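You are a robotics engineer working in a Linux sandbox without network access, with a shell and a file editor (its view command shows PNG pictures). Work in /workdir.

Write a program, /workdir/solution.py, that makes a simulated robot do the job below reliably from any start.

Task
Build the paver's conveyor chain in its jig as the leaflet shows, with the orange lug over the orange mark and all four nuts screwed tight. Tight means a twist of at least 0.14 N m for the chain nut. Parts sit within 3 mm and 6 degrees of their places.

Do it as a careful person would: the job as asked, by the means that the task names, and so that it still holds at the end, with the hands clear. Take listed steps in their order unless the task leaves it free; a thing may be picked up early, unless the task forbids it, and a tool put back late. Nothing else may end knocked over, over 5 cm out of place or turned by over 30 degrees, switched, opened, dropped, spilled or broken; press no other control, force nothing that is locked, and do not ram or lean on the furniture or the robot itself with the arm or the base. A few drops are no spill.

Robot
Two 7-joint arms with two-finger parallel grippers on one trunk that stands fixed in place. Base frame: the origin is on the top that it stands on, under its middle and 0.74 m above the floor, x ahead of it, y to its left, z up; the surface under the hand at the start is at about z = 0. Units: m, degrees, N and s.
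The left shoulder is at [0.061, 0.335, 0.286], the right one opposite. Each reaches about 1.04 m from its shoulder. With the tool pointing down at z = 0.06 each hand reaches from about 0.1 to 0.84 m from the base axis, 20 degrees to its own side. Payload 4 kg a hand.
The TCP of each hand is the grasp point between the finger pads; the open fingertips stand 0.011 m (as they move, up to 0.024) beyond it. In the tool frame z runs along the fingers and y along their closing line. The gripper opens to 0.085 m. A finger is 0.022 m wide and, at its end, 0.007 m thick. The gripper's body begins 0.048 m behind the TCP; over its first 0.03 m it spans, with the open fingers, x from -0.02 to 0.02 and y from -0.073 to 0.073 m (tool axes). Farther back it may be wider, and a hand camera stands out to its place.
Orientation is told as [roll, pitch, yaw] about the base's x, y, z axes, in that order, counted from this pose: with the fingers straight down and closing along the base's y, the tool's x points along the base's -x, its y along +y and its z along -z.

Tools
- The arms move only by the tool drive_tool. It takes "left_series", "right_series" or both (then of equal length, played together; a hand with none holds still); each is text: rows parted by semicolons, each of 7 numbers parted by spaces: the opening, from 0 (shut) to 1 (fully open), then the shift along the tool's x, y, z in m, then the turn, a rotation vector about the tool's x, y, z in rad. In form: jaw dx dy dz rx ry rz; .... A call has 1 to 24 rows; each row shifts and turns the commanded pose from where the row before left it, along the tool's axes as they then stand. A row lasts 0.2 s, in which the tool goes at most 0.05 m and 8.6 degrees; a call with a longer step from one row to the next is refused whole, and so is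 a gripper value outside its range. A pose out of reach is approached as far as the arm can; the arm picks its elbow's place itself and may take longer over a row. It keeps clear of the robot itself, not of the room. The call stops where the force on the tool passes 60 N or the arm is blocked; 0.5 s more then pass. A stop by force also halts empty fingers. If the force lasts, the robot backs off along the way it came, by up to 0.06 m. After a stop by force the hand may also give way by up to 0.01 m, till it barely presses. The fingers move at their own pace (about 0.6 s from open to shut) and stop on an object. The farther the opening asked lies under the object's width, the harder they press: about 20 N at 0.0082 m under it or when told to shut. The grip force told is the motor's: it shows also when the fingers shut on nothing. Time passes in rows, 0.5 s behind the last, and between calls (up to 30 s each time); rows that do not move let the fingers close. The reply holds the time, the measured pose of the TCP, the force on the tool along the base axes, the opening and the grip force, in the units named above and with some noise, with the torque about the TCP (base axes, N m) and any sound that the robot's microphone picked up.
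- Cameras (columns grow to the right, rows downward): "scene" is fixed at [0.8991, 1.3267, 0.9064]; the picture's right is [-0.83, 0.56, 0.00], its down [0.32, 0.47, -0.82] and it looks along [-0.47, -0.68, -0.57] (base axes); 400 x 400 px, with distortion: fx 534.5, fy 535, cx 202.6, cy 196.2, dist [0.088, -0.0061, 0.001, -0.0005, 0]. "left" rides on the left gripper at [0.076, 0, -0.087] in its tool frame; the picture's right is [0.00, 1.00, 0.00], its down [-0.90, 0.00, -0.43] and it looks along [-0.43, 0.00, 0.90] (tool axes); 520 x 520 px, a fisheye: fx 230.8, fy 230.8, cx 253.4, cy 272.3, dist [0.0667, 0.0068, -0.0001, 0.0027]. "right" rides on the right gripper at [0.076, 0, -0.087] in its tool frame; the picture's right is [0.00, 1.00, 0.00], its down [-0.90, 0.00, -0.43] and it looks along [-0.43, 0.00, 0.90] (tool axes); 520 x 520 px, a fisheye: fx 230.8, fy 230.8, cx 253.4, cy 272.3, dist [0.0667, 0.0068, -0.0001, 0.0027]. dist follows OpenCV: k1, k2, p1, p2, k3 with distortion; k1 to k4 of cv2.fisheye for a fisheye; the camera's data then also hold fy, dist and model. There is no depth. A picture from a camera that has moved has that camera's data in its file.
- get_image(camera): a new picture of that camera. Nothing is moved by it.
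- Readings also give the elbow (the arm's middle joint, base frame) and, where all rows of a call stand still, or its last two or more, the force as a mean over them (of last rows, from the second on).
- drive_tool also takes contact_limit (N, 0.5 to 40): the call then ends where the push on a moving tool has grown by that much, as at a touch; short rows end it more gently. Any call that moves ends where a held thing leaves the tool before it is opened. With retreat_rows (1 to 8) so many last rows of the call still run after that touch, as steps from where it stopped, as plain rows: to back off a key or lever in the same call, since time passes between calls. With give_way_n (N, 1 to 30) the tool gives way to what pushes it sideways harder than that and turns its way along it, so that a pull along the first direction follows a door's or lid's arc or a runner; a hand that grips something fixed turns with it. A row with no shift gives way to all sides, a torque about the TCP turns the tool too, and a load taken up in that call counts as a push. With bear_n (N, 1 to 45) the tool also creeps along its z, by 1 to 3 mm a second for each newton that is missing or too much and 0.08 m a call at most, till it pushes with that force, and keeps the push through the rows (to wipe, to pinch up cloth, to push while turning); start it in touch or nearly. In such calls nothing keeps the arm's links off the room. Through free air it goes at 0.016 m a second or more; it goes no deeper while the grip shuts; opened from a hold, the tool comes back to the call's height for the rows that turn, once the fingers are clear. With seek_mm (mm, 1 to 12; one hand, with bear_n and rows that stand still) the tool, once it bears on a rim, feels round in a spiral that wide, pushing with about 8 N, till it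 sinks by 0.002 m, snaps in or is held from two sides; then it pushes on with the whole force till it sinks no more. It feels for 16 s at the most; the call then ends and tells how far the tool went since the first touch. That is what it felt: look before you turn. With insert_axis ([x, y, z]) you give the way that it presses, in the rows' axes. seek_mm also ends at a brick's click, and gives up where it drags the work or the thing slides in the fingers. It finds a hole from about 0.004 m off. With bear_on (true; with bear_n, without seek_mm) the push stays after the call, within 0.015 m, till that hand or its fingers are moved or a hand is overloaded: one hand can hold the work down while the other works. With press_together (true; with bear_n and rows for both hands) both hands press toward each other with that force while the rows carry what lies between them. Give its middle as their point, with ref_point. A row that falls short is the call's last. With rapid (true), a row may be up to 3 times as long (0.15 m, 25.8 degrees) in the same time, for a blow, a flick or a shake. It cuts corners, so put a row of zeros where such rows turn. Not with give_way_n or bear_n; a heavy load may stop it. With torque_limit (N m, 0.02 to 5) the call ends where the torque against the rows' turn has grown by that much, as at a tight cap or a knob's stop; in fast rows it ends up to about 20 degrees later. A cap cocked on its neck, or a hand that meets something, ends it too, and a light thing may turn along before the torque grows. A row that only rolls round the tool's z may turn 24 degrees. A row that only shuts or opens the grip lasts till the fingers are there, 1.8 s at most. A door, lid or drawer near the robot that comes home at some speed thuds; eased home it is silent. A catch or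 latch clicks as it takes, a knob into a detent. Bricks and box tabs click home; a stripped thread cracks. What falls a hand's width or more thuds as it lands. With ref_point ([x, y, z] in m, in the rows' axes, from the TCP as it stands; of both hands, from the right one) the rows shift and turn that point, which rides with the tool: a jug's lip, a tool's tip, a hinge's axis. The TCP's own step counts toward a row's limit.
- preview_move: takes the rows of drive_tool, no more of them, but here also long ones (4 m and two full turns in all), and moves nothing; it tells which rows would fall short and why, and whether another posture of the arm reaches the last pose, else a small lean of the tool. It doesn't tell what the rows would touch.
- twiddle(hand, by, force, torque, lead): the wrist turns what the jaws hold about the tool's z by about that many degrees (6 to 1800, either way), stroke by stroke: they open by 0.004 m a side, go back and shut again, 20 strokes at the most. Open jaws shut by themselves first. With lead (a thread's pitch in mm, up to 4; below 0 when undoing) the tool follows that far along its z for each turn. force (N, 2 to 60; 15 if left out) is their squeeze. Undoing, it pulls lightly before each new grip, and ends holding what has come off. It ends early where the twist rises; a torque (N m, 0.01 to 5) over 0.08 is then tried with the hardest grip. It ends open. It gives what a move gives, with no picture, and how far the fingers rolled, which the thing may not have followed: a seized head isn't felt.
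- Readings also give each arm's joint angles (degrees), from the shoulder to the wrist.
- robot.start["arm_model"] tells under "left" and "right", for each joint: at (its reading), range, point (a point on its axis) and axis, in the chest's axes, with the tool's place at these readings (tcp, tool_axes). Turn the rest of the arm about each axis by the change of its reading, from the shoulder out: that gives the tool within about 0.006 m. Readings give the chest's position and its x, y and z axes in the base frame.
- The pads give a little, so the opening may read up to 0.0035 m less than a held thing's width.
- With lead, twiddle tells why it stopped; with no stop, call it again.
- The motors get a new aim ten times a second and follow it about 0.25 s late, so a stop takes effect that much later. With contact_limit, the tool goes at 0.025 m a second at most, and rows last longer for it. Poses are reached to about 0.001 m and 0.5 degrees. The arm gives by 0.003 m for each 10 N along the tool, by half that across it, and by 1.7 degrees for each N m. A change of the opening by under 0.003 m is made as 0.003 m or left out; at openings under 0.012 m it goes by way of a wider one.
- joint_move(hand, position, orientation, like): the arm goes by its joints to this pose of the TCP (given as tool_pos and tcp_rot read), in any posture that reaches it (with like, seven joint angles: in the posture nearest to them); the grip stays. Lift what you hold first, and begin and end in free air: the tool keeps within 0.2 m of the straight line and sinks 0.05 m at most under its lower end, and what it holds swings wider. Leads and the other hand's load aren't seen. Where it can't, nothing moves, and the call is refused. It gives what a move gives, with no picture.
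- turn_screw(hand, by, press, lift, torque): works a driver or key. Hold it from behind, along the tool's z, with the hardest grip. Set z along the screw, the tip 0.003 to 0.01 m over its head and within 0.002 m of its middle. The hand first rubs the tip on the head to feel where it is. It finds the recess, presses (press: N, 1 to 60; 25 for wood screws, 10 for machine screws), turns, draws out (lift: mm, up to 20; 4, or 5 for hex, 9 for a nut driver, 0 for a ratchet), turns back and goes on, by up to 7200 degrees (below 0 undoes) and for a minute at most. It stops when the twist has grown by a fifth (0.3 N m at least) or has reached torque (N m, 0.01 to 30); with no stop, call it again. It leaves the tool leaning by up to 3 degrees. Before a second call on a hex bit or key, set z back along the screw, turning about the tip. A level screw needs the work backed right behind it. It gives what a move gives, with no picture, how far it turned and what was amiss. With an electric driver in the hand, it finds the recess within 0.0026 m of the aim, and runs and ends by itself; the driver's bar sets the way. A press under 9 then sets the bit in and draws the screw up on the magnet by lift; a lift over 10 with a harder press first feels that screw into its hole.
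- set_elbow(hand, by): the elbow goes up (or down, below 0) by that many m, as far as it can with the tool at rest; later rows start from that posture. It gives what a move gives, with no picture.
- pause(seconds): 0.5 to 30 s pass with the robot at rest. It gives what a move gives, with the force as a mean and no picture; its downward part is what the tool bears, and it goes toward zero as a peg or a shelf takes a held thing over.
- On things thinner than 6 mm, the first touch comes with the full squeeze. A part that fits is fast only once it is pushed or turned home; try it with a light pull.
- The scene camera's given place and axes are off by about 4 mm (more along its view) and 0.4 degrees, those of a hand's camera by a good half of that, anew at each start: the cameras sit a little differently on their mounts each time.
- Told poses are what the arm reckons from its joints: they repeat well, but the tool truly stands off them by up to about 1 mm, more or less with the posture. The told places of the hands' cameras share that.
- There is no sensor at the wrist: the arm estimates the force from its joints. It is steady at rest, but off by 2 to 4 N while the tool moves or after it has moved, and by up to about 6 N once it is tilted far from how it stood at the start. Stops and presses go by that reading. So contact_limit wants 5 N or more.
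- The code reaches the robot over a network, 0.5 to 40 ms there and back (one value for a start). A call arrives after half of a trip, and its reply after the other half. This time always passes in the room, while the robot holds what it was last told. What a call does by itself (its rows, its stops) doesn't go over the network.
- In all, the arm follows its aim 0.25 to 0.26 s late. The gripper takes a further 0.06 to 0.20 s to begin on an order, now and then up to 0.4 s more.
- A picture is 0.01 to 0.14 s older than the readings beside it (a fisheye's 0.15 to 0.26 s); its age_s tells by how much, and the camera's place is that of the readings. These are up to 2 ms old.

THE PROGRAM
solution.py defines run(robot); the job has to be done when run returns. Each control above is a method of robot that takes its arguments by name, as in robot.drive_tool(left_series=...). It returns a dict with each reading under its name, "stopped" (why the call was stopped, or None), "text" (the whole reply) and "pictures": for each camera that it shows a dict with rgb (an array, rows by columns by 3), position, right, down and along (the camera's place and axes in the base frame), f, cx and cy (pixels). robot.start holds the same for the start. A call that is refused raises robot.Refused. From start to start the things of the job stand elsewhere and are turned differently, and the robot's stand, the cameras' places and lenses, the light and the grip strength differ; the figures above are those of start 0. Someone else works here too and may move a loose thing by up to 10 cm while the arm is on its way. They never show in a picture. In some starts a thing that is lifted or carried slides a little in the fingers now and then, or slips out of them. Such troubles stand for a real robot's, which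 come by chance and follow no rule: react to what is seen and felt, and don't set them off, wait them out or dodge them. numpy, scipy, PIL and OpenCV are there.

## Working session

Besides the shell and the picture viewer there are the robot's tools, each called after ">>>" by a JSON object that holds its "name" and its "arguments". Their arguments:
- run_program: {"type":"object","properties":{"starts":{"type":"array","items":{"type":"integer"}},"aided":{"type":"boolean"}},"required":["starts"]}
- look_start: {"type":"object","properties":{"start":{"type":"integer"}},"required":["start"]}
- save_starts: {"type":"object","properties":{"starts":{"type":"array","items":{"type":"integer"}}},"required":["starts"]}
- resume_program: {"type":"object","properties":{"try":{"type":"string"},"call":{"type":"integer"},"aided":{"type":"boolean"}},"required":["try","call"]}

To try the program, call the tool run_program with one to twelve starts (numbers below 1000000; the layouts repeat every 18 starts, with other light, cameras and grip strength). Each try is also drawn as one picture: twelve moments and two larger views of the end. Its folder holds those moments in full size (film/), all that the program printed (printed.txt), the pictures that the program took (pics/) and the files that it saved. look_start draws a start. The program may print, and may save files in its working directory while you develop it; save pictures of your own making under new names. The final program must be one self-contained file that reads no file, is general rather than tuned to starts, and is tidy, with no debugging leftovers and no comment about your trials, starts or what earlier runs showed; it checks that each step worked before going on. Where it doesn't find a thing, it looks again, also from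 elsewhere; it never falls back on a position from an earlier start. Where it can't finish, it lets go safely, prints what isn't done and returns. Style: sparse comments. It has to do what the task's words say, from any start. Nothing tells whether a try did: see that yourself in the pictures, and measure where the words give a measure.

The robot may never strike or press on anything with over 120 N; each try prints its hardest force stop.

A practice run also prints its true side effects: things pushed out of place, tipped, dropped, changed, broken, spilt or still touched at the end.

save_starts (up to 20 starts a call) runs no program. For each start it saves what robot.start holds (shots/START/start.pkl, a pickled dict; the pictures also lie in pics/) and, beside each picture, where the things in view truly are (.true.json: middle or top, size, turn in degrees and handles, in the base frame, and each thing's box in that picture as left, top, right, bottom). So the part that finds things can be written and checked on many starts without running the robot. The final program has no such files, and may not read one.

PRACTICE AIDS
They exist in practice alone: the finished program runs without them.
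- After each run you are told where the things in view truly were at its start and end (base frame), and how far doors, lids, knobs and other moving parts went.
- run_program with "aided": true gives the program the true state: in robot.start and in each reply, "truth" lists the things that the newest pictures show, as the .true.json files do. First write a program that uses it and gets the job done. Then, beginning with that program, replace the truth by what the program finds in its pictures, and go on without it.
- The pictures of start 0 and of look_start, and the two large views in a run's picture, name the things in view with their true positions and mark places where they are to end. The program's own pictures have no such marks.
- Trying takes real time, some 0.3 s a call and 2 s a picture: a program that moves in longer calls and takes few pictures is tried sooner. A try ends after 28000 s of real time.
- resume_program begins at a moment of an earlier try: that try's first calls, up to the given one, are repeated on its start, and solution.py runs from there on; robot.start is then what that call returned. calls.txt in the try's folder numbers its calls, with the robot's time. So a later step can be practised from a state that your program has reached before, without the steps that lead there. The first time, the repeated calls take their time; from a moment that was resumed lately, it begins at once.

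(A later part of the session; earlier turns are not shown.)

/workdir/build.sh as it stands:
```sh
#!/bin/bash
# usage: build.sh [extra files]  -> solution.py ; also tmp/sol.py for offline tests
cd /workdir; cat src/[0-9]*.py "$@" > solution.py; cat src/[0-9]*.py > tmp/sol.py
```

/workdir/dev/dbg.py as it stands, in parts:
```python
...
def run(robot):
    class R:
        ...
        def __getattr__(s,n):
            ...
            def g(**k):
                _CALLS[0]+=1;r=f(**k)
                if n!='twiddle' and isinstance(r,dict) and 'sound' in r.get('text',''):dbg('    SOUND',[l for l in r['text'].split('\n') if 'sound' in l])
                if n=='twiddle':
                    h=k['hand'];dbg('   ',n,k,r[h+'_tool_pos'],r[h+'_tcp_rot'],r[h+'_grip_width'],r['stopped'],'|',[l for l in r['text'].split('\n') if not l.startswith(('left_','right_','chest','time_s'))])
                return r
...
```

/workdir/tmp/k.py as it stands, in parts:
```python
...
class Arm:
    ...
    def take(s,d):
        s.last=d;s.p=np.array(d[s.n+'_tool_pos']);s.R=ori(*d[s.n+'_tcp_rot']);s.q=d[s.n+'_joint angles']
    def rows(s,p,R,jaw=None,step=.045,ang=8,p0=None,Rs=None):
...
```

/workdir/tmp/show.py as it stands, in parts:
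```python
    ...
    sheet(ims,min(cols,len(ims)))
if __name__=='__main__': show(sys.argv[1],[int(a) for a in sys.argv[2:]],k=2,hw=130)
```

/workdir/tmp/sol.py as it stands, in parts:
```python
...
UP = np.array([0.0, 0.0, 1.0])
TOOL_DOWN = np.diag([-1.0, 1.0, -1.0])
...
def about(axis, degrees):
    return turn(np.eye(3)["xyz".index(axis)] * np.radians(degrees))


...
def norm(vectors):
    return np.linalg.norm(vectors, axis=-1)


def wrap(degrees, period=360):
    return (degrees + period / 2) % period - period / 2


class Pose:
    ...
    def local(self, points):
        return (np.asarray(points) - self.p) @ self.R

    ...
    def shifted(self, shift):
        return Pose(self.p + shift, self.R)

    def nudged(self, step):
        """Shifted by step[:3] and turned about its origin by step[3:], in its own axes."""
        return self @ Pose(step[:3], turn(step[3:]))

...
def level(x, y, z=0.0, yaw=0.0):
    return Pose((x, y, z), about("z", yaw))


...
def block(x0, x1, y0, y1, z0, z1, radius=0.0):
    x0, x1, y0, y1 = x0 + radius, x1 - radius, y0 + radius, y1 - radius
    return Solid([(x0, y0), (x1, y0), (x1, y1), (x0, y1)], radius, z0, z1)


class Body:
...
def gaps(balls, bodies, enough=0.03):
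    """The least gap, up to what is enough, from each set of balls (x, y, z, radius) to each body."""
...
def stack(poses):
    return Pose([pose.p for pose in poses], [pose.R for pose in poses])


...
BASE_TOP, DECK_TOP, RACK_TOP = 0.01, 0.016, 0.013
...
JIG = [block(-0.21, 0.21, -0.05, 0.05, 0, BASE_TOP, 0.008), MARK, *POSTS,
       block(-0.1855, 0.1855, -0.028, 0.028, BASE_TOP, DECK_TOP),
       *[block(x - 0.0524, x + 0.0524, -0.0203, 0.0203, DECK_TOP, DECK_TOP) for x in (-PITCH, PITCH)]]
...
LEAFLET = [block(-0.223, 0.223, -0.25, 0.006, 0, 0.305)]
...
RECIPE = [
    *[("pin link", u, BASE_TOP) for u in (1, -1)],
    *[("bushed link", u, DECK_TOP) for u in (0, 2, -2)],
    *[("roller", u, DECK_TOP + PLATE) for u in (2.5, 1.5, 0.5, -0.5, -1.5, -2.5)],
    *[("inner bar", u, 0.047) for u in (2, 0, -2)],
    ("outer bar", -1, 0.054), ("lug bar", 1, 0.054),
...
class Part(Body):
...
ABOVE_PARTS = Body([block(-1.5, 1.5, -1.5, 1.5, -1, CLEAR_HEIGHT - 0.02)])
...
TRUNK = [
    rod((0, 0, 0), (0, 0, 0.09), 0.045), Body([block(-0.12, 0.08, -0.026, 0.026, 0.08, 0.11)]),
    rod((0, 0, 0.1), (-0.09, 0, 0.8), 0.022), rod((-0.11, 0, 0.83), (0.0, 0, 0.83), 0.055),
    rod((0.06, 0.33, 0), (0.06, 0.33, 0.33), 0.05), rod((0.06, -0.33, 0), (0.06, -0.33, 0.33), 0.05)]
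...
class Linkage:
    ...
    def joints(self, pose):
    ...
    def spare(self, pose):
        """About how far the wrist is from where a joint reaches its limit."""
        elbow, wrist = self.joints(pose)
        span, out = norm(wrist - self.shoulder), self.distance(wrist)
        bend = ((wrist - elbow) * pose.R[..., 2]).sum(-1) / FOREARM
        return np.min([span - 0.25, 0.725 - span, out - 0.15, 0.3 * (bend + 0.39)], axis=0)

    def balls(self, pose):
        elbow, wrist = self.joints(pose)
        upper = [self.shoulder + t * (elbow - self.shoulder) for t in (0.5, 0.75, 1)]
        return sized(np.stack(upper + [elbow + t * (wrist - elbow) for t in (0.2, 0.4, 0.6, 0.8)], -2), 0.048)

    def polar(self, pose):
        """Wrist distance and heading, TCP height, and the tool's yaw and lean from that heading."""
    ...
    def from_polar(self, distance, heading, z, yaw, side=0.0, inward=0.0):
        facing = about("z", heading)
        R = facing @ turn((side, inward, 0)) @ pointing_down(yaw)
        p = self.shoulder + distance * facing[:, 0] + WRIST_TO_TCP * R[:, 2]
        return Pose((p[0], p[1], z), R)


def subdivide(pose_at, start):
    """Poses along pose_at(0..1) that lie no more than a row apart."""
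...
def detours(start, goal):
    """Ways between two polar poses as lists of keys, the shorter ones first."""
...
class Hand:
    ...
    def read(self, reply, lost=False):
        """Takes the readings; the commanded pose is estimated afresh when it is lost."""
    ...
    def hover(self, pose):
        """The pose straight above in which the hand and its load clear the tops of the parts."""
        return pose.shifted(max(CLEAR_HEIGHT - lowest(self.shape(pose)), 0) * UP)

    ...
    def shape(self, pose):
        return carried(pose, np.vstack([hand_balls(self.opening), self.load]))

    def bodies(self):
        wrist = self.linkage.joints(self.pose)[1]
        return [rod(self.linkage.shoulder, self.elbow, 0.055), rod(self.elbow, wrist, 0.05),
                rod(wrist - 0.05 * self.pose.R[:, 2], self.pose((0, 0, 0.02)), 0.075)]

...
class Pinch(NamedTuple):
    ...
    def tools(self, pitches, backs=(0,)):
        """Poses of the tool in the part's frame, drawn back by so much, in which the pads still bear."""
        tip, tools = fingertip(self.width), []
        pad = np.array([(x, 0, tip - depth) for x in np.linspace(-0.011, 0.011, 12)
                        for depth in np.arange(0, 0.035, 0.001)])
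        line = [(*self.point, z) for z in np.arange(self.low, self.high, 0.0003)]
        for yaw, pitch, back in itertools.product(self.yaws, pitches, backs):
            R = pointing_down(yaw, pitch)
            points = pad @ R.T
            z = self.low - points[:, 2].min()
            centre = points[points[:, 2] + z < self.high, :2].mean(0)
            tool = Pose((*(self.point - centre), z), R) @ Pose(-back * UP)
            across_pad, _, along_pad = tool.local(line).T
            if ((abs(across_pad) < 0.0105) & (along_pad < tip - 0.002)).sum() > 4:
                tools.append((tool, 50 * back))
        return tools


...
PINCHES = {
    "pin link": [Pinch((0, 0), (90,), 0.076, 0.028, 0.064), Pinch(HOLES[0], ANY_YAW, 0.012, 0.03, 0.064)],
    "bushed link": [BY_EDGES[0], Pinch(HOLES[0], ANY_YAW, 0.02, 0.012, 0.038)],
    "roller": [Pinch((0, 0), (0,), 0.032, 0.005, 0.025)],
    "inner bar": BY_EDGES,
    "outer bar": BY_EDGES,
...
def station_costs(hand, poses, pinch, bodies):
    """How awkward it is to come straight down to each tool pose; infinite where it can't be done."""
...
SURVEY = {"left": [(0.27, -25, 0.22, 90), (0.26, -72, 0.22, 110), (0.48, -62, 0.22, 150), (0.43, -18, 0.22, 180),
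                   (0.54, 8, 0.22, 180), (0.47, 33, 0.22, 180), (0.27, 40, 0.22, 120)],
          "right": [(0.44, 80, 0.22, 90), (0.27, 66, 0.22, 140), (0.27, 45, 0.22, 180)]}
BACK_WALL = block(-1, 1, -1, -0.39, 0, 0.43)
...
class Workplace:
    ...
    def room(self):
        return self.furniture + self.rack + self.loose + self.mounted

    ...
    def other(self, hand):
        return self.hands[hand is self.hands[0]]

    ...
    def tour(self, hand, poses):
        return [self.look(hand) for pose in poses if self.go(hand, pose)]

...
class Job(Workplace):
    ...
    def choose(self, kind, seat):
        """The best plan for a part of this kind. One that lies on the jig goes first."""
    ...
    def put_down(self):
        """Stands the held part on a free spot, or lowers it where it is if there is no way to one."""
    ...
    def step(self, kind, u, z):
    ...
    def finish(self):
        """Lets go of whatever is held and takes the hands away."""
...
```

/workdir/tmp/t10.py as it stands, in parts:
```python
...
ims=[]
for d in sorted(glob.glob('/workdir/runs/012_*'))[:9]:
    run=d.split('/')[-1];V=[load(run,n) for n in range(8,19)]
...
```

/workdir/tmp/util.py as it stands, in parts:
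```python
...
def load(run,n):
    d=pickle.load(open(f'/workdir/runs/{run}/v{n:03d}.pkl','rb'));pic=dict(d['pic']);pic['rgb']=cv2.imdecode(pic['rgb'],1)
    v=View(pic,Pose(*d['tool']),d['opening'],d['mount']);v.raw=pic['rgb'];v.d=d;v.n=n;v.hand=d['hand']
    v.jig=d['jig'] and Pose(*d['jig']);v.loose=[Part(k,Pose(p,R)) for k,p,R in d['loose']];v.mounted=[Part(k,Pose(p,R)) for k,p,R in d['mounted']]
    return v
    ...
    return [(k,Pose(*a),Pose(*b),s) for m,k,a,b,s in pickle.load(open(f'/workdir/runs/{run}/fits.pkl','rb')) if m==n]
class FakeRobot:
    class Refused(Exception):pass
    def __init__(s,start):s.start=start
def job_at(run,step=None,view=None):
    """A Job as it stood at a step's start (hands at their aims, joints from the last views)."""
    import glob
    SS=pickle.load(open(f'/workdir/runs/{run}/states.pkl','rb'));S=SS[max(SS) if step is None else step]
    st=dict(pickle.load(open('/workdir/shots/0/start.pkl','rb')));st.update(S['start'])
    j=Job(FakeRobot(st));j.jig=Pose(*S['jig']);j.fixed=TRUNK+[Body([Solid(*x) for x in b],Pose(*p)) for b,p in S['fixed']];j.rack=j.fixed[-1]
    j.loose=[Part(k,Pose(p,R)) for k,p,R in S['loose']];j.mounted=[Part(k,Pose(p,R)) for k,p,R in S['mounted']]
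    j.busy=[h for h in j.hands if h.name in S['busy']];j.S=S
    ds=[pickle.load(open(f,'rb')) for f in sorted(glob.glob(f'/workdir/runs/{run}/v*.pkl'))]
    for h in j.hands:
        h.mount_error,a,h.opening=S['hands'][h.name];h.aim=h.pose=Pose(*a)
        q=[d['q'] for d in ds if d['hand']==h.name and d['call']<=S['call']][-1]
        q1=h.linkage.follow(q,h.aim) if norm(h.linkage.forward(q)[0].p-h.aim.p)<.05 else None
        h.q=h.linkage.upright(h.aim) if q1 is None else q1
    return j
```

```bash
cd /workdir && python - <<'P'
s=open('src/40_plan.py').read()
s=s.replace("            if ((abs(across_pad) < 0.0105) & (along_pad < tip - 0.002)).sum() > 4:","            if not back or ((abs(across_pad) < 0.01) & (along_pad < tip - 0.002)).sum() > 12:")
open('src/40_plan.py','w').write(s)
s=open('tmp/util.py').read()
s=s[:s.index('class FakeRobot')]
open('tmp/util.py','w').write(s)
P
./build.sh
cat > tmp/fake.py <<'P'
from util import *
import sol,glob,os
class Fake:
    """Kinematics only: follows rows exactly."""
    class Refused(Exception):pass
    def __init__(s,start):
        s.start=start;s.hands={n:Hand(s,n) for n in('left','right')};s.t=0;s.grip={};s.previews=0
    def reply(s):
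        r={'stopped':None,'text':''}
        for n,h in s.hands.items():
            r[n+'_tool_pos']=h.pose.p;r[n+'_tcp_rot']=Rotation.from_matrix(h.pose.R@TOOL_DOWN).as_euler('xyz',degrees=True)
            r[n+'_grip_width']=h.width;r[n+'_elbow']=h.linkage.joints(h.pose)[0];r[n+'_joint angles']=[0]*6+[h.roll]
        return r
    def drive_tool(s,**k):
        for n,h in s.hands.items():
            if n+'_series' in k:
                for row in k[n+'_series'].split(';'):
                    v=np.array(row.split(),float);assert norm(v[1:4])<=.05 and norm(v[4:])<=np.radians(8.6),v
                    h.pose=h.pose.nudged(v[1:]);h.width=max(v[0]*.085,s.grip.get(n,0) if v[0]==0 else 0);s.t+=.2
                    h.roll+=wrap((h.linkage.polar(h.pose)[3]-180)*h.linkage.sense-h.roll);assert abs(h.roll)<185,h.roll
        s.t+=.5;return s.reply()
    def preview_move(s,**k):s.previews+=1;return s.reply()
    def set_elbow(s,**k):return s.reply()
    def twiddle(s,hand,by,**k):
        h=s.hands[hand];h.pose=h.pose.shifted(-.006*np.sign(by)*UP);r=s.reply();r['stopped']='twist';return r
class Blind(Job):
    def look(s,hand):return None
    def review(s,*a):pass
    def measure_chain(s,*a):pass
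    def measure_held(s,view):s.plan.part.pose=s.plan.hand.pose@s.held
    def confirm(s,hand,part,u,z):s.loose.append(part)
    def fetch(s,plan):
        s.robot.grip[plan.hand.name]=plan.pinch.width
        s.log.append(f"{plan.part.kind[0]}{plan.hand.name[0].upper()}{'' if plan.target else 's'}{plan.cost:.1f}");super().fetch(plan)
    def hunt(s,*a):return False
    def park(s,hand):
        super().park(hand)
        if hand in s.busy:s.log.append('NOPARK')
def worlds():
    out={}
    for k,(jp,jy,lp,ly,parts) in pickle.load(open('/workdir/tmp/worlds.pkl','rb')).items():
        out[k]=(level(*jp,jy),Body(LEAFLET,level(*lp,ly)@Pose(R=about('x',30))),[(kd,level(*p,y)) for kd,p,y in parts])
    for d in sorted(glob.glob('/workdir/runs/012_*')):
        S=pickle.load(open(d+'/states.pkl','rb'))[0]
        out[int(d.split('start')[1])]=(Pose(*S['jig']),Body(LEAFLET,Pose(*S['fixed'][1][1])),[(kd,Pose(p,R)) for kd,p,R in S['loose']])
    return out
def make(k,w):
    st=pickle.load(open(f'/workdir/shots/{k%18}/start.pkl','rb'));j=Blind(Fake(st));j.log=[]
    j.jig,j.leaflet,parts=w;j.loose=[Part(kd,p) for kd,p in parts];j.last_seen=j.jig.p
    j.furniture=[Body(JIG,j.jig),Body([BACK_WALL],j.jig),j.leaflet]
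    u,v,_=j.jig.local([p.pose.p for p in j.loose if p.pose.p[2]>.006]).T
    j.rack=[Body([block(u.min()-.045,u.max()+.045,np.median(v)-.034,np.median(v)+.034,0,RACK_TOP)],j.jig)]
    return j
def one(a):
    k,w=a;j=make(k,w);t=time.time()
    n=[len(j.tour(h,[h.linkage.from_polar(*p) for p in SURVEY[h.name]])) for h in j.hands]
    try:
        for st in RECIPE:j.step(*st)
        j.finish()
    except Trouble as e:j.log.append(str(e))
    return f'{k} {n} real {time.time()-t:.0f} sim {j.robot.t:.0f} '+' '.join(j.log)
if __name__=='__main__':
    import multiprocessing as mp
    with mp.Pool(2) as P:
        for r in P.imap(one,[(k,w) for k,w in worlds().items() if len(sys.argv)<2 or str(k) in sys.argv]):print(r,flush=True)
P
cd tmp && OMP_NUM_THREADS=1 OPENBLAS_NUM_THREADS=1 timeout 550 python fake.py
```

```text
1 [3, 7] real 5 sim 335 pL0.6 pL0.6 bL0.8 bL0.8 bL0.9 rL0.4 rL0.4 rL0.5 rL0.5 rL0.5 rL0.6 iL1.2 iL1.5 iR1.4 oR0.9 lRs5.4 lL1.5 nL0.9 nL0.9 nL0.9 nL1.2
13 [3, 7] real 9 sim 473 pL0.6 pL0.6 bL0.8 bL0.8 bL1.3 rL0.4 rL0.4 rL0.5 rL0.5 rL0.6 rL0.7 iL1.2 iL1.6 iR1.4 oR1.0 lRs5.5 lRs4.8 lRs4.8 lRs4.8 lRs4.8 lRs4.8 lRs4.8 lRs4.8 lRs4.8 lRs4.8 lRs4.8 lRs4.8 lRs4.8 lRs4.8 lRs4.8 lRs4.8 lRs4.8 lRs4.8 lRs4.8 lRs4.8 lRs4.8 lRs4.8 lRs4.8 lRs4.8 lRs4.8 the lug bar would not go on
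4 [3, 7] real 8 sim 466 pL0.6 pL0.6 bL0.8 bL0.8 bL1.3 rL0.4 rL0.4 rL0.4 rL0.5 rL0.5 rL0.6 iL1.2 iL1.5 iR1.4 oR0.9 lRs5.4 lRs4.8 lRs4.8 lRs4.8 lRs4.8 lRs4.8 lRs4.8 lRs4.8 lRs4.8 lRs4.8 lRs4.8 lRs4.8 lRs4.8 lRs4.8 lRs4.8 lRs4.8 lRs4.8 lRs4.8 lRs4.8 lRs4.8 lRs4.8 lRs4.8 lRs4.8 lRs4.8 lRs4.8 the lug bar would not go on
0 [3, 7] real 6 sim 365 pL0.6 pL0.5 bL0.8 bL0.8 bL0.9 rL0.4 rL0.4 rL0.5 rL0.5 rL0.7 rR1.1 iL1.7 iL1.5 iR1.4 oR0.9 lRs5.5 lL1.4 nL0.9 nL0.9 nLs4.9 nL0.9 nLs5.4 nL0.9
10 [3, 7] real 8 sim 477 pL0.6 pL0.6 bL0.8 bL0.8 bL1.0 rL0.4 rL0.4 rL0.5 rL0.5 rL0.5 rR1.4 iL1.9 iL1.5 iR1.4 oR0.9 lRs5.4 lRs4.8 lRs4.8 lRs4.8 lRs4.8 lRs4.8 lRs4.8 lRs4.8 lRs4.8 lRs4.8 lRs4.8 lRs4.8 lRs4.8 lRs4.8 lRs4.8 lRs4.8 lRs4.8 lRs4.8 lRs4.8 lRs4.8 lRs4.8 lRs4.8 lRs4.8 lRs4.8 lRs4.8 the lug bar would not go on
11 [3, 7] real 8 sim 460 pL0.6 pL0.9 bL0.8 bL0.9 bL1.3 rL0.4 rL0.4 rL0.5 rL0.5 rL0.5 rL0.5 iL1.2 iL1.5 iR1.4 oR0.9 lRs5.4 lRs4.8 lRs4.8 lRs4.8 lRs4.8 lRs4.8 lRs4.8 lRs4.8 lRs4.8 lRs4.8 lRs4.8 lRs4.8 lRs4.8 lRs4.8 lRs4.8 lRs4.8 lRs4.8 lRs4.8 lRs4.8 lRs4.8 lRs4.8 lRs4.8 lRs4.8 lRs4.8 lRs4.8 the lug bar would not go on
12 [3, 7] real 5 sim 348 pL0.6 pL0.6 bL0.8 bL0.8 bL1.3 rL0.4 rL0.4 rL0.4 rL0.5 rL0.5 rLs5.6 rL0.5 iL1.2 iL1.6 iR1.9 oR0.9 lRs5.5 lL1.9 nL0.9 nL0.9 nL0.9 nLs4.2 nL0.9
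16 [3, 7] real 8 sim 463 pL0.6 pL0.7 bL0.8 bL0.8 bL1.1 rL0.4 rL0.4 rL0.4 rL0.5 rL0.5 rL0.8 iL1.2 iL1.4 iL1.4 oL1.3 lRs6.0 lRs4.8 lRs4.8 lRs4.8 lRs4.8 lRs4.8 lRs4.8 lRs4.8 lRs4.8 lRs4.8 lRs4.8 lRs4.8 lRs4.8 lRs4.8 lRs4.8 lRs4.8 lRs4.8 lRs4.8 lRs4.8 lRs4.8 lRs4.8 lRs4.8 lRs4.8 lRs4.8 lRs4.8 the lug bar would not go on
17 [3, 7] real 12 sim 356 pL0.6 pL0.6 bL0.8 bL1.3 bL1.6 rL0.4 rL0.4 rL0.5 rL0.5 rR1.2 rR1.5 rR1.7 rL1.9 iL1.2 iL1.5 iR1.4 oR1.0 lRs5.4 lL1.4 nL0.9 nL0.9 nL0.9 nL0.9
3 [3, 7] real 8 sim 463 pL0.6 pL0.6 bL0.8 bL0.9 bL1.4 rL0.4 rL0.4 rL0.4 rL0.5 rL0.7 rL1.3 iL1.3 iL1.3 iR1.6 oR1.1 lRs5.4 lRs4.8 lRs4.8 lRs4.8 lRs4.8 lRs4.8 lRs4.8 lRs4.8 lRs4.8 lRs4.8 lRs4.8 lRs4.8 lRs4.8 lRs4.8 lRs4.8 lRs4.8 lRs4.8 lRs4.8 lRs4.8 lRs4.8 lRs4.8 lRs4.8 lRs4.8 lRs4.8 lRs4.8 the lug bar would not go on
5 [3, 7] real 6 sim 347 pL0.6 pL0.8 bL0.8 bL0.8 bL0.8 rL0.4 rL0.4 rL0.5 rL0.5 rL0.7 rR1.6 iL1.8 iL1.6 iR1.4 iR1.5 oR1.0 lRs5.4 lL1.4 nL0.9 nL0.9 nL0.9 nL0.9
6 [3, 7] real 11 sim 471 pL0.6 pL0.6 bL0.8 bL0.8 bL1.2 rL0.4 rL0.4 rL0.5 rL0.5 rL0.5 rL0.7 rL1.2 rR1.5 iL1.7 iL1.3 iR1.4 oR0.9 lRs5.4 lRs4.8 lRs4.8 lRs4.8 lRs4.8 lRs4.8 lRs4.8 lRs4.8 lRs4.8 lRs4.8 lRs4.8 lRs4.8 lRs4.8 lRs4.8 lRs4.8 lRs4.8 lRs4.8 lRs4.8 lRs4.8 lRs4.8 lRs4.8 lRs4.8 lRs4.8 lRs4.8 lRs4.8 the lug bar would not go on
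7 [3, 7] real 11 sim 467 pL0.6 pL0.6 bL0.8 bL0.8 bR1.8 bR2.1 bL2.3 rL0.4 rL0.4 rL0.4 rL0.5 rL0.7 rL0.7 iL1.2 iL1.5 iR1.4 oR0.9 lRs5.4 lRs4.8 lRs4.8 lRs4.8 lRs4.8 lRs4.8 lRs4.8 lRs4.8 lRs4.8 lRs4.8 lRs4.8 lRs4.8 lRs4.8 lRs4.8 lRs4.8 lRs4.8 lRs4.8 lRs4.8 lRs4.8 lRs4.8 lRs4.8 lRs4.8 lRs4.8 lRs4.8 lRs4.8 the lug bar would not go on
8 [3, 7] real 9 sim 473 pL0.6 pL0.6 bL0.9 bL0.9 bL1.1 rL0.4 rL0.4 rL0.4 rL0.5 rR1.5 rR1.5 rR1.6 iL1.7 iL2.0 iR1.9 oR0.9 lRs5.4 lRs4.8 lRs4.8 lRs4.8 lRs4.8 lRs4.8 lRs4.8 lRs4.8 lRs4.8 lRs4.8 lRs4.8 lRs4.8 lRs4.8 lRs4.8 lRs4.8 lRs4.8 lRs4.8 lRs4.8 lRs4.8 lRs4.8 lRs4.8 lRs4.8 lRs4.8 lRs4.8 lRs4.8 the lug bar would not go on
9 [3, 7] real 7 sim 472 pL0.6 pL0.6 bL0.8 bL0.9 bL1.1 rL0.4 rL0.4 rL0.5 rL0.5 rL0.5 rL0.9 iL1.5 iL1.6 iR1.4 oR0.9 lRs5.4 lRs4.8 lRs4.8 lRs4.8 lRs4.8 lRs4.8 lRs4.8 lRs4.8 lRs4.8 lRs4.8 lRs4.8 lRs4.8 lRs4.8 lRs4.8 lRs4.8 lRs4.8 lRs4.8 lRs4.8 lRs4.8 lRs4.8 lRs4.8 lRs4.8 lRs4.8 lRs4.8 lRs4.8 the lug bar would not go on
18 [3, 7] real 6 sim 364 pL0.6 pL0.5 bL0.8 bL0.8 bL0.9 rL0.4 rL0.4 rL0.5 rL0.5 rL0.7 rR1.0 iL1.7 iL1.5 iR1.4 oR0.9 lRs5.5 lL1.5 nL0.9 nL0.9 nLs4.8 nL0.9 nLs5.3 nL0.9
20 [3, 7] real 8 sim 460 pL0.7 pL0.6 bL0.9 bL0.8 bL1.3 rL0.4 rL0.4 rL0.5 rL0.5 rL0.8 rL0.9 iL1.2 iL1.6 iR1.6 oR0.9 lRs5.4 lRs4.8 lRs4.8 lRs4.8 lRs4.8 lRs4.8 lRs4.8 lRs4.8 lRs4.8 lRs4.8 lRs4.8 lRs4.8 lRs4.8 lRs4.8 lRs4.8 lRs4.8 lRs4.8 lRs4.8 lRs4.8 lRs4.8 lRs4.8 lRs4.8 lRs4.8 lRs4.8 lRs4.8 the lug bar would not go on
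21 [3, 7] real 5 sim 330 pL0.6 pL0.6 bL0.8 bL0.9 bL1.4 rL0.4 rL0.4 rL0.4 rL0.5 rL0.7 rL1.2 iL1.3 iL1.3 iR1.6 oR1.0 lRs5.5 lL1.9 nL0.9 nL0.9 nL0.9 nL1.2
24 [3, 7] real 9 sim 473 pL0.6 pL0.6 bL0.8 bL0.8 bL1.2 rL0.4 rL0.4 rL0.4 rL0.5 rL0.5 rL0.7 rL1.2 iL1.2 iL1.3 iR1.4 oR1.0 lRs5.4 lRs4.8 lRs4.8 lRs4.8 lRs4.8 lRs4.8 lRs4.8 lRs4.8 lRs4.8 lRs4.8 lRs4.8 lRs4.8 lRs4.8 lRs4.8 lRs4.8 lRs4.8 lRs4.8 lRs4.8 lRs4.8 lRs4.8 lRs4.8 lRs4.8 lRs4.8 lRs4.8 lRs4.8 the lug bar would not go on
25 [3, 7] real 5 sim 334 pL0.6 pL0.6 bL0.8 bL0.8 bL1.7 rL0.4 rL0.4 rL0.5 rL0.5 rL0.7 rL0.7 iL1.2 iL1.5 iR1.4 oR1.0 lRs5.4 lL1.3 nL0.9 nL0.9 nL0.9 nL0.9
26 [3, 7] real 9 sim 472 pL0.6 pL0.6 bL0.9 bL0.9 bL1.1 rL0.4 rL0.4 rL0.5 rL0.6 rR1.5 rR1.6 rR1.6 iL1.7 iL2.0 iR1.9 oR0.9 lRs5.4 lRs4.8 lRs4.8 lRs4.8 lRs4.8 lRs4.8 lRs4.8 lRs4.8 lRs4.8 lRs4.8 lRs4.8 lRs4.8 lRs4.8 lRs4.8 lRs4.8 lRs4.8 lRs4.8 lRs4.8 lRs4.8 lRs4.8 lRs4.8 lRs4.8 lRs4.8 lRs4.8 lRs4.8 the lug bar would not go on
27 [3, 7] real 5 sim 354 pL0.6 pL0.6 bL0.8 bL0.9 bL1.1 rL0.4 rL0.4 rL0.4 rL0.5 rL0.5 rL0.9 iL1.6 iL1.7 iR1.4 oR0.9 lRs5.5 lL2.0 nL0.9 nL0.9 nL0.9 nLs6.5 nL0.9
28 [3, 7] real 9 sim 477 pL0.6 pL0.6 bL0.8 bL0.8 bL1.0 rL0.4 rL0.4 rL0.5 rL0.5 rL0.5 rR1.4 rR1.5 iL1.9 iL1.5 iR1.4 oR0.9 lRs5.4 lRs4.8 lRs4.8 lRs4.8 lRs4.8 lRs4.8 lRs4.8 lRs4.8 lRs4.8 lRs4.8 lRs4.8 lRs4.8 lRs4.8 lRs4.8 lRs4.8 lRs4.8 lRs4.8 lRs4.8 lRs4.8 lRs4.8 lRs4.8 lRs4.8 lRs4.8 lRs4.8 lRs4.8 the lug bar would not go on
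29 [3, 7] real 8 sim 460 pL0.6 pL0.9 bL0.8 bL0.9 bL1.3 rL0.4 rL0.4 rL0.5 rL0.5 rL0.5 rL0.5 iL1.2 iL1.6 iR1.4 oR1.0 lRs5.4 lRs4.8 lRs4.8 lRs4.8 lRs4.8 lRs4.8 lRs4.8 lRs4.8 lRs4.8 lRs4.8 lRs4.8 lRs4.8 lRs4.8 lRs4.8 lRs4.8 lRs4.8 lRs4.8 lRs4.8 lRs4.8 lRs4.8 lRs4.8 lRs4.8 lRs4.8 lRs4.8 lRs4.8 the lug bar would not go on
32 [3, 7] real 13 sim 484 pL0.6 pL0.7 bL0.8 bL0.8 bR2.4 bR2.7 bR5.9 bLs5.9 bL0.8 rL0.4 rL0.4 rL0.4 rL0.5 rL0.5 rL0.8 iL1.2 iL1.6 iR1.4 oR1.0 lRs5.4 lRs4.8 lRs4.8 lRs4.8 lRs4.8 lRs4.8 lRs4.8 lRs4.8 lRs4.8 lRs4.8 lRs4.8 lRs4.8 lRs4.8 lRs4.8 lRs4.8 lRs4.8 lRs4.8 lRs4.8 lRs4.8 lRs4.8 lRs4.8 lRs4.8 lRs4.8 lRs4.8 lRs4.8 the lug bar would not go on
Trying again: there is no way to the roller.
Trying again: there is no way to the roller.
Trying again: there is no way to the roller.
Trying again: there is no way to the roller.
Trying again: there is no way to the roller.
Trying again: there is no way to the roller.
Trying again: there is no way to the roller.
Trying again: there is no way to the inner bar.
Trying again: there is no way to the bushed link.
Trying again: there is no way to the bushed link.
Trying again: there is no way to the roller.
Trying again: there is no way to the bushed link.
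Trying again: there is no way to the bushed link.
Trying again: there is no way to the bushed link.
```

```bash
cd /workdir/tmp && cat > t11.py <<'P'
from fake import *
W=worlds()
j=make(13,W[13])
for st in RECIPE[:15]:j.step(*st)
seat=j.seat(*RECIPE[15]);pl=j.choose('lug bar',seat);j.fetch(pl);j.put_down()
part=[p for p in j.loose if p.kind=='lug bar'][0];print(part.pose.p,part.pose.yaw,j.jig.local(part.pose.p))
L=j.hands[1];pinch=PINCHES['lug bar'][0];B=TRUNK+j.room()
for tool,_ in pinch.tools(tuple(range(-30,31,10))):
    print(L.linkage.polar(part.pose@tool),station_costs(L,[part.pose@tool],pinch,B),L.linkage.polar(seat@tool),station_costs(L,[seat@tool],pinch,[b for b in B if b is not part]))
for k in (17,7,32,5):
    j=make(k,W[k]);a0=j.approach
    def ap(hand,goal):
        r=a0(hand,goal)
        if not r:
            g=hand.hover(goal);print(k,hand.name,'from',hand.linkage.polar(hand.aim),'to',hand.linkage.polar(g),g.p,'spare',hand.linkage.spare(g),'other',j.other(hand).pose.p)
            print('   gaps hand',gaps(hand.shape(g),j.room()+[ABOVE_PARTS]+TRUNK+j.other(hand).bodies())[-10:]*1e3,gaps(hand.shape(g),j.room())[:4]*1e3,'arm',gaps(hand.linkage.balls(g),j.room())[:4]*1e3)
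        return r
    j.approach=ap
    for st in RECIPE[:14]:j.step(*st)
P
python t11.py
```

```text
[ 0.14 -0.01  0.  ] 59.99999999999999 [-0.31 -0.01 -0.  ]
[  0.47 -91.23   0.02 151.23   0.25   0.46] [inf] [  0.28 -38.18   0.08  83.11   0.52  -0.06] [0.65]
[  0.43 -87.95   0.02 147.95   0.19   0.3 ] [inf] [  0.29 -28.09   0.08  73.02   0.33  -0.1 ] [0.47]
[  0.38 -83.88   0.02 143.88   0.1    0.14] [inf] [  0.31 -18.86   0.08  63.79   0.16  -0.08] [0.33]
[  0.34 -78.49   0.02 138.49   0.    -0.  ] [inf] [  0.33 -10.45   0.07  55.37   0.    -0.  ] [0.21]
[  0.3  -71.65   0.02 131.65  -0.13  -0.12] [inf] [ 0.37 -3.44  0.08 48.37 -0.13  0.12] [0.36]
[  0.27 -63.53   0.02 123.53  -0.29  -0.19] [inf] [ 0.4   2.02  0.08 42.91 -0.24  0.26] [0.73]
[  0.25 -53.68   0.02 113.68  -0.48  -0.21] [inf] [ 0.44  6.5   0.08 38.43 -0.33  0.41] [1.11]
[  0.25 -53.68   0.02 293.68  -0.48  -0.21] [inf] [  0.44   6.5    0.08 218.43  -0.33   0.41] [0.53]
[  0.27 -63.53   0.02 303.53  -0.29  -0.19] [inf] [  0.4    2.02   0.08 222.91  -0.24   0.26] [0.36]
[  0.3  -71.65   0.02 311.65  -0.13  -0.12] [inf] [  0.37  -3.44   0.08 228.37  -0.13   0.12] [0.22]
[  0.34 -78.49   0.02 318.49   0.    -0.  ] [inf] [  0.33 -10.45   0.07 235.37   0.    -0.  ] [0.09]
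[  0.38 -83.88   0.02 323.88   0.1    0.14] [inf] [  0.31 -18.86   0.08 243.79   0.16  -0.08] [0.25]
[  0.43 -87.95   0.02 327.95   0.19   0.3 ] [inf] [  0.29 -28.09   0.08 253.02   0.33  -0.1 ] [0.42]
[  0.47 -91.23   0.02 331.23   0.25   0.46] [inf] [  0.28 -38.18   0.08 263.11   0.52  -0.06] [0.63]
17 right from [  0.26 -10.     0.5  300.     0.     0.  ] to [  0.56  95.08   0.11 277.63   0.    -0.  ] [0.01 0.23 0.11] spare 0.14428072224106714 other [0.18 0.67 0.3 ]
   gaps hand [20.   30.   30.   30.   30.    9.26 30.   15.15 30.   30.  ] [30. 30. 30. 30.] arm [30. 30. 30. 30.]
Trying again: there is no way to the roller.
17 right from [  0.26 -10.     0.5  300.     0.     0.  ] to [  0.46  93.24   0.11 189.46   0.06  -0.34] [0.01 0.23 0.11] spare 0.22100577458121845 other [0.18 0.67 0.3 ]
   gaps hand [20.   30.   30.   30.   30.   12.02 30.   16.62 30.   30.  ] [30. 30. 30. 30.] arm [30. 30. 30. 30.]
Trying again: there is no way to the roller.
7 right from [  0.26 -10.     0.5  300.     0.    -0.  ] to [  0.68  69.28   0.11 225.87   0.25  -0.24] [0.25 0.4  0.11] spare 0.03801458151749648 other [0.18 0.67 0.3 ]
   gaps hand [20. 30. 30. 30. 30. 30. 30. 30. 30. 30.] [30. 30. 30. 30.] arm [30. 30. 30. 30.]
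Trying again: there is no way to the bushed link.
7 right from [  0.26 -10.     0.5  300.     0.    -0.  ] to [ 0.68 69.28  0.11 45.87  0.25 -0.24] [0.25 0.4  0.11] spare 0.03801458151749648 other [0.18 0.67 0.3 ]
   gaps hand [20. 30. 30. 30. 30. 30. 30. 30. 30. 30.] [30. 30. 30. 30.] arm [30. 30. 30. 30.]
Trying again: there is no way to the bushed link.
32 right from [  0.26 -10.     0.5  300.     0.    -0.  ] to [  0.7   70.02   0.11 246.83   0.48  -0.21] [0.19 0.43 0.11] spare 0.018388954570779714 other [0.18 0.67 0.3 ]
   gaps hand [20. 30. 30. 30. 30. 30. 30. 30. 30. 30.] [30. 30. 30. 30.] arm [30. 30. 30. 30.]
Trying again: there is no way to the bushed link.
32 right from [  0.26 -10.     0.5  300.     0.    -0.  ] to [ 0.7  70.02  0.11 66.83  0.48 -0.21] [0.19 0.43 0.11] spare 0.018388954570779714 other [0.18 0.67 0.3 ]
   gaps hand [20. 30. 30. 30. 30. 30. 30. 30. 30. 30.] [30. 30. 30. 30.] arm [30. 30. 30. 30.]
Trying again: there is no way to the bushed link.
32 right from [  0.26 -10.     0.5  300.     0.    -0.  ] to [  0.7   70.02   0.11 246.83   0.48  -0.21] [0.19 0.43 0.11] spare 0.018388954570779714 other [0.18 0.67 0.3 ]
   gaps hand [20. 30. 30. 30. 30. 30. 30. 30. 30. 30.] [30. 30. 30. 30.] arm [30. 30. 30. 30.]
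Trying again: there is no way to the bushed link.
5 right from [  0.26 -10.     0.5  300.    -0.     0.  ] to [ 0.59 77.56  0.11 58.15  0.   -0.  ] [0.19 0.25 0.11] spare 0.12043249924983179 other [0.18 0.67 0.3 ]
   gaps hand [20.   30.   30.   30.   30.   22.95 30.   30.   30.   30.  ] [30. 30. 30. 30.] arm [30. 30. 30. 30.]
Trying again: there is no way to the inner bar.
```

```bash
cd /workdir/tmp && cat > t12.py <<'P'
from fake import *
W=worlds()
for k in (17,7,5):
    j=make(k,W[k]);a0=j.approach
    def ap(hand,goal):
        r=a0(hand,goal)
        if not r:
            g=hand.hover(goal);room=j.room()+[ABOVE_PARTS];robot=TRUNK+j.other(hand).bodies();self=hand
            names=['jig','wall','leaf','rack']+[p.kind for p in j.loose+j.mounted]+['above']
            names=names+['T%d'%i for i in range(6)]+['up','fore','hand']+['arm-'+n for n in names]+['spare']
            def margins(poses):
                return np.concatenate([gaps(self.shape(poses), room + robot), gaps(self.linkage.balls(poses), room),self.linkage.spare(poses)[:, None] + 0.012], -1).min(0)
            start = self.linkage.polar(self.aim);need = np.minimum(margins(stack([self.aim, g])) - 0.002, 0.012)
            import collections;C=collections.Counter();D=detours(start, self.linkage.polar(g))
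            for keys in D:
                route = [self.aim]
                for one, two in zip(keys, keys[1:]):
                    if norm(two - one) > 1e-6: route += subdivide(lambda t: self.linkage.from_polar(*(one + t * (two - one))), route[-1])
                C[tuple(np.array(names)[margins(stack(route))<=need].tolist())]+=1
            print(k,len(D),self.linkage.polar(g),C.most_common(8))
        return r
    j.approach=ap
    for st in RECIPE[:14]:j.step(*st)
P
python t12.py
```

```text
17 176 [  0.56  95.08   0.11 277.63   0.    -0.  ] [(('T4', 'up', 'spare'), 35), (('up', 'spare'), 25), (('T4', 'spare'), 22), (('wall', 'T4', 'up', 'spare'), 15), (('wall', 'T4', 'up'), 14), (('wall', 'leaf', 'T4', 'up', 'spare'), 9), (('up',), 7), (('wall', 'up'), 7)]
Trying again: there is no way to the roller.
17 148 [  0.46  93.24   0.11 189.46   0.06  -0.34] [(('up', 'spare'), 34), (('T4', 'up', 'spare'), 19), (('up',), 12), (('wall', 'T4', 'up', 'spare'), 10), (('wall', 'leaf', 'up', 'spare'), 9), (('wall', 'T4', 'spare'), 8), (('wall', 'up', 'spare'), 8), (('T4', 'spare'), 7)]
Trying again: there is no way to the roller.
7 164 [  0.68  69.28   0.11 225.87   0.25  -0.24] [(('spare',), 60), (('wall', 'spare'), 46), (('wall', 'leaf', 'spare'), 28), (('wall',), 12), (('wall', 'leaf'), 8), (('wall', 'T4', 'up', 'spare'), 2), (('T4', 'up', 'spare'), 2), (('wall', 'up', 'spare'), 1)]
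Trying again: there is no way to the bushed link.
7 115 [ 0.68 69.28  0.11 45.87  0.25 -0.24] [(('spare',), 37), (('wall', 'spare'), 33), (('wall', 'leaf', 'spare'), 21), (('wall', 'leaf'), 7), (('wall',), 5), (('wall', 'T4', 'up', 'spare'), 2), (('up', 'fore', 'spare'), 2), (('T4', 'up', 'spare'), 2)]
Trying again: there is no way to the bushed link.
5 117 [ 0.59 77.56  0.11 58.15  0.   -0.  ] [(('spare',), 42), (('wall', 'spare'), 25), (('wall',), 18), (('wall', 'leaf', 'spare'), 14), (('wall', 'leaf'), 5), (('T4', 'up', 'spare'), 4), (('wall', 'T4', 'up'), 1), (('up', 'spare'), 1)]
Trying again: there is no way to the inner bar.
```

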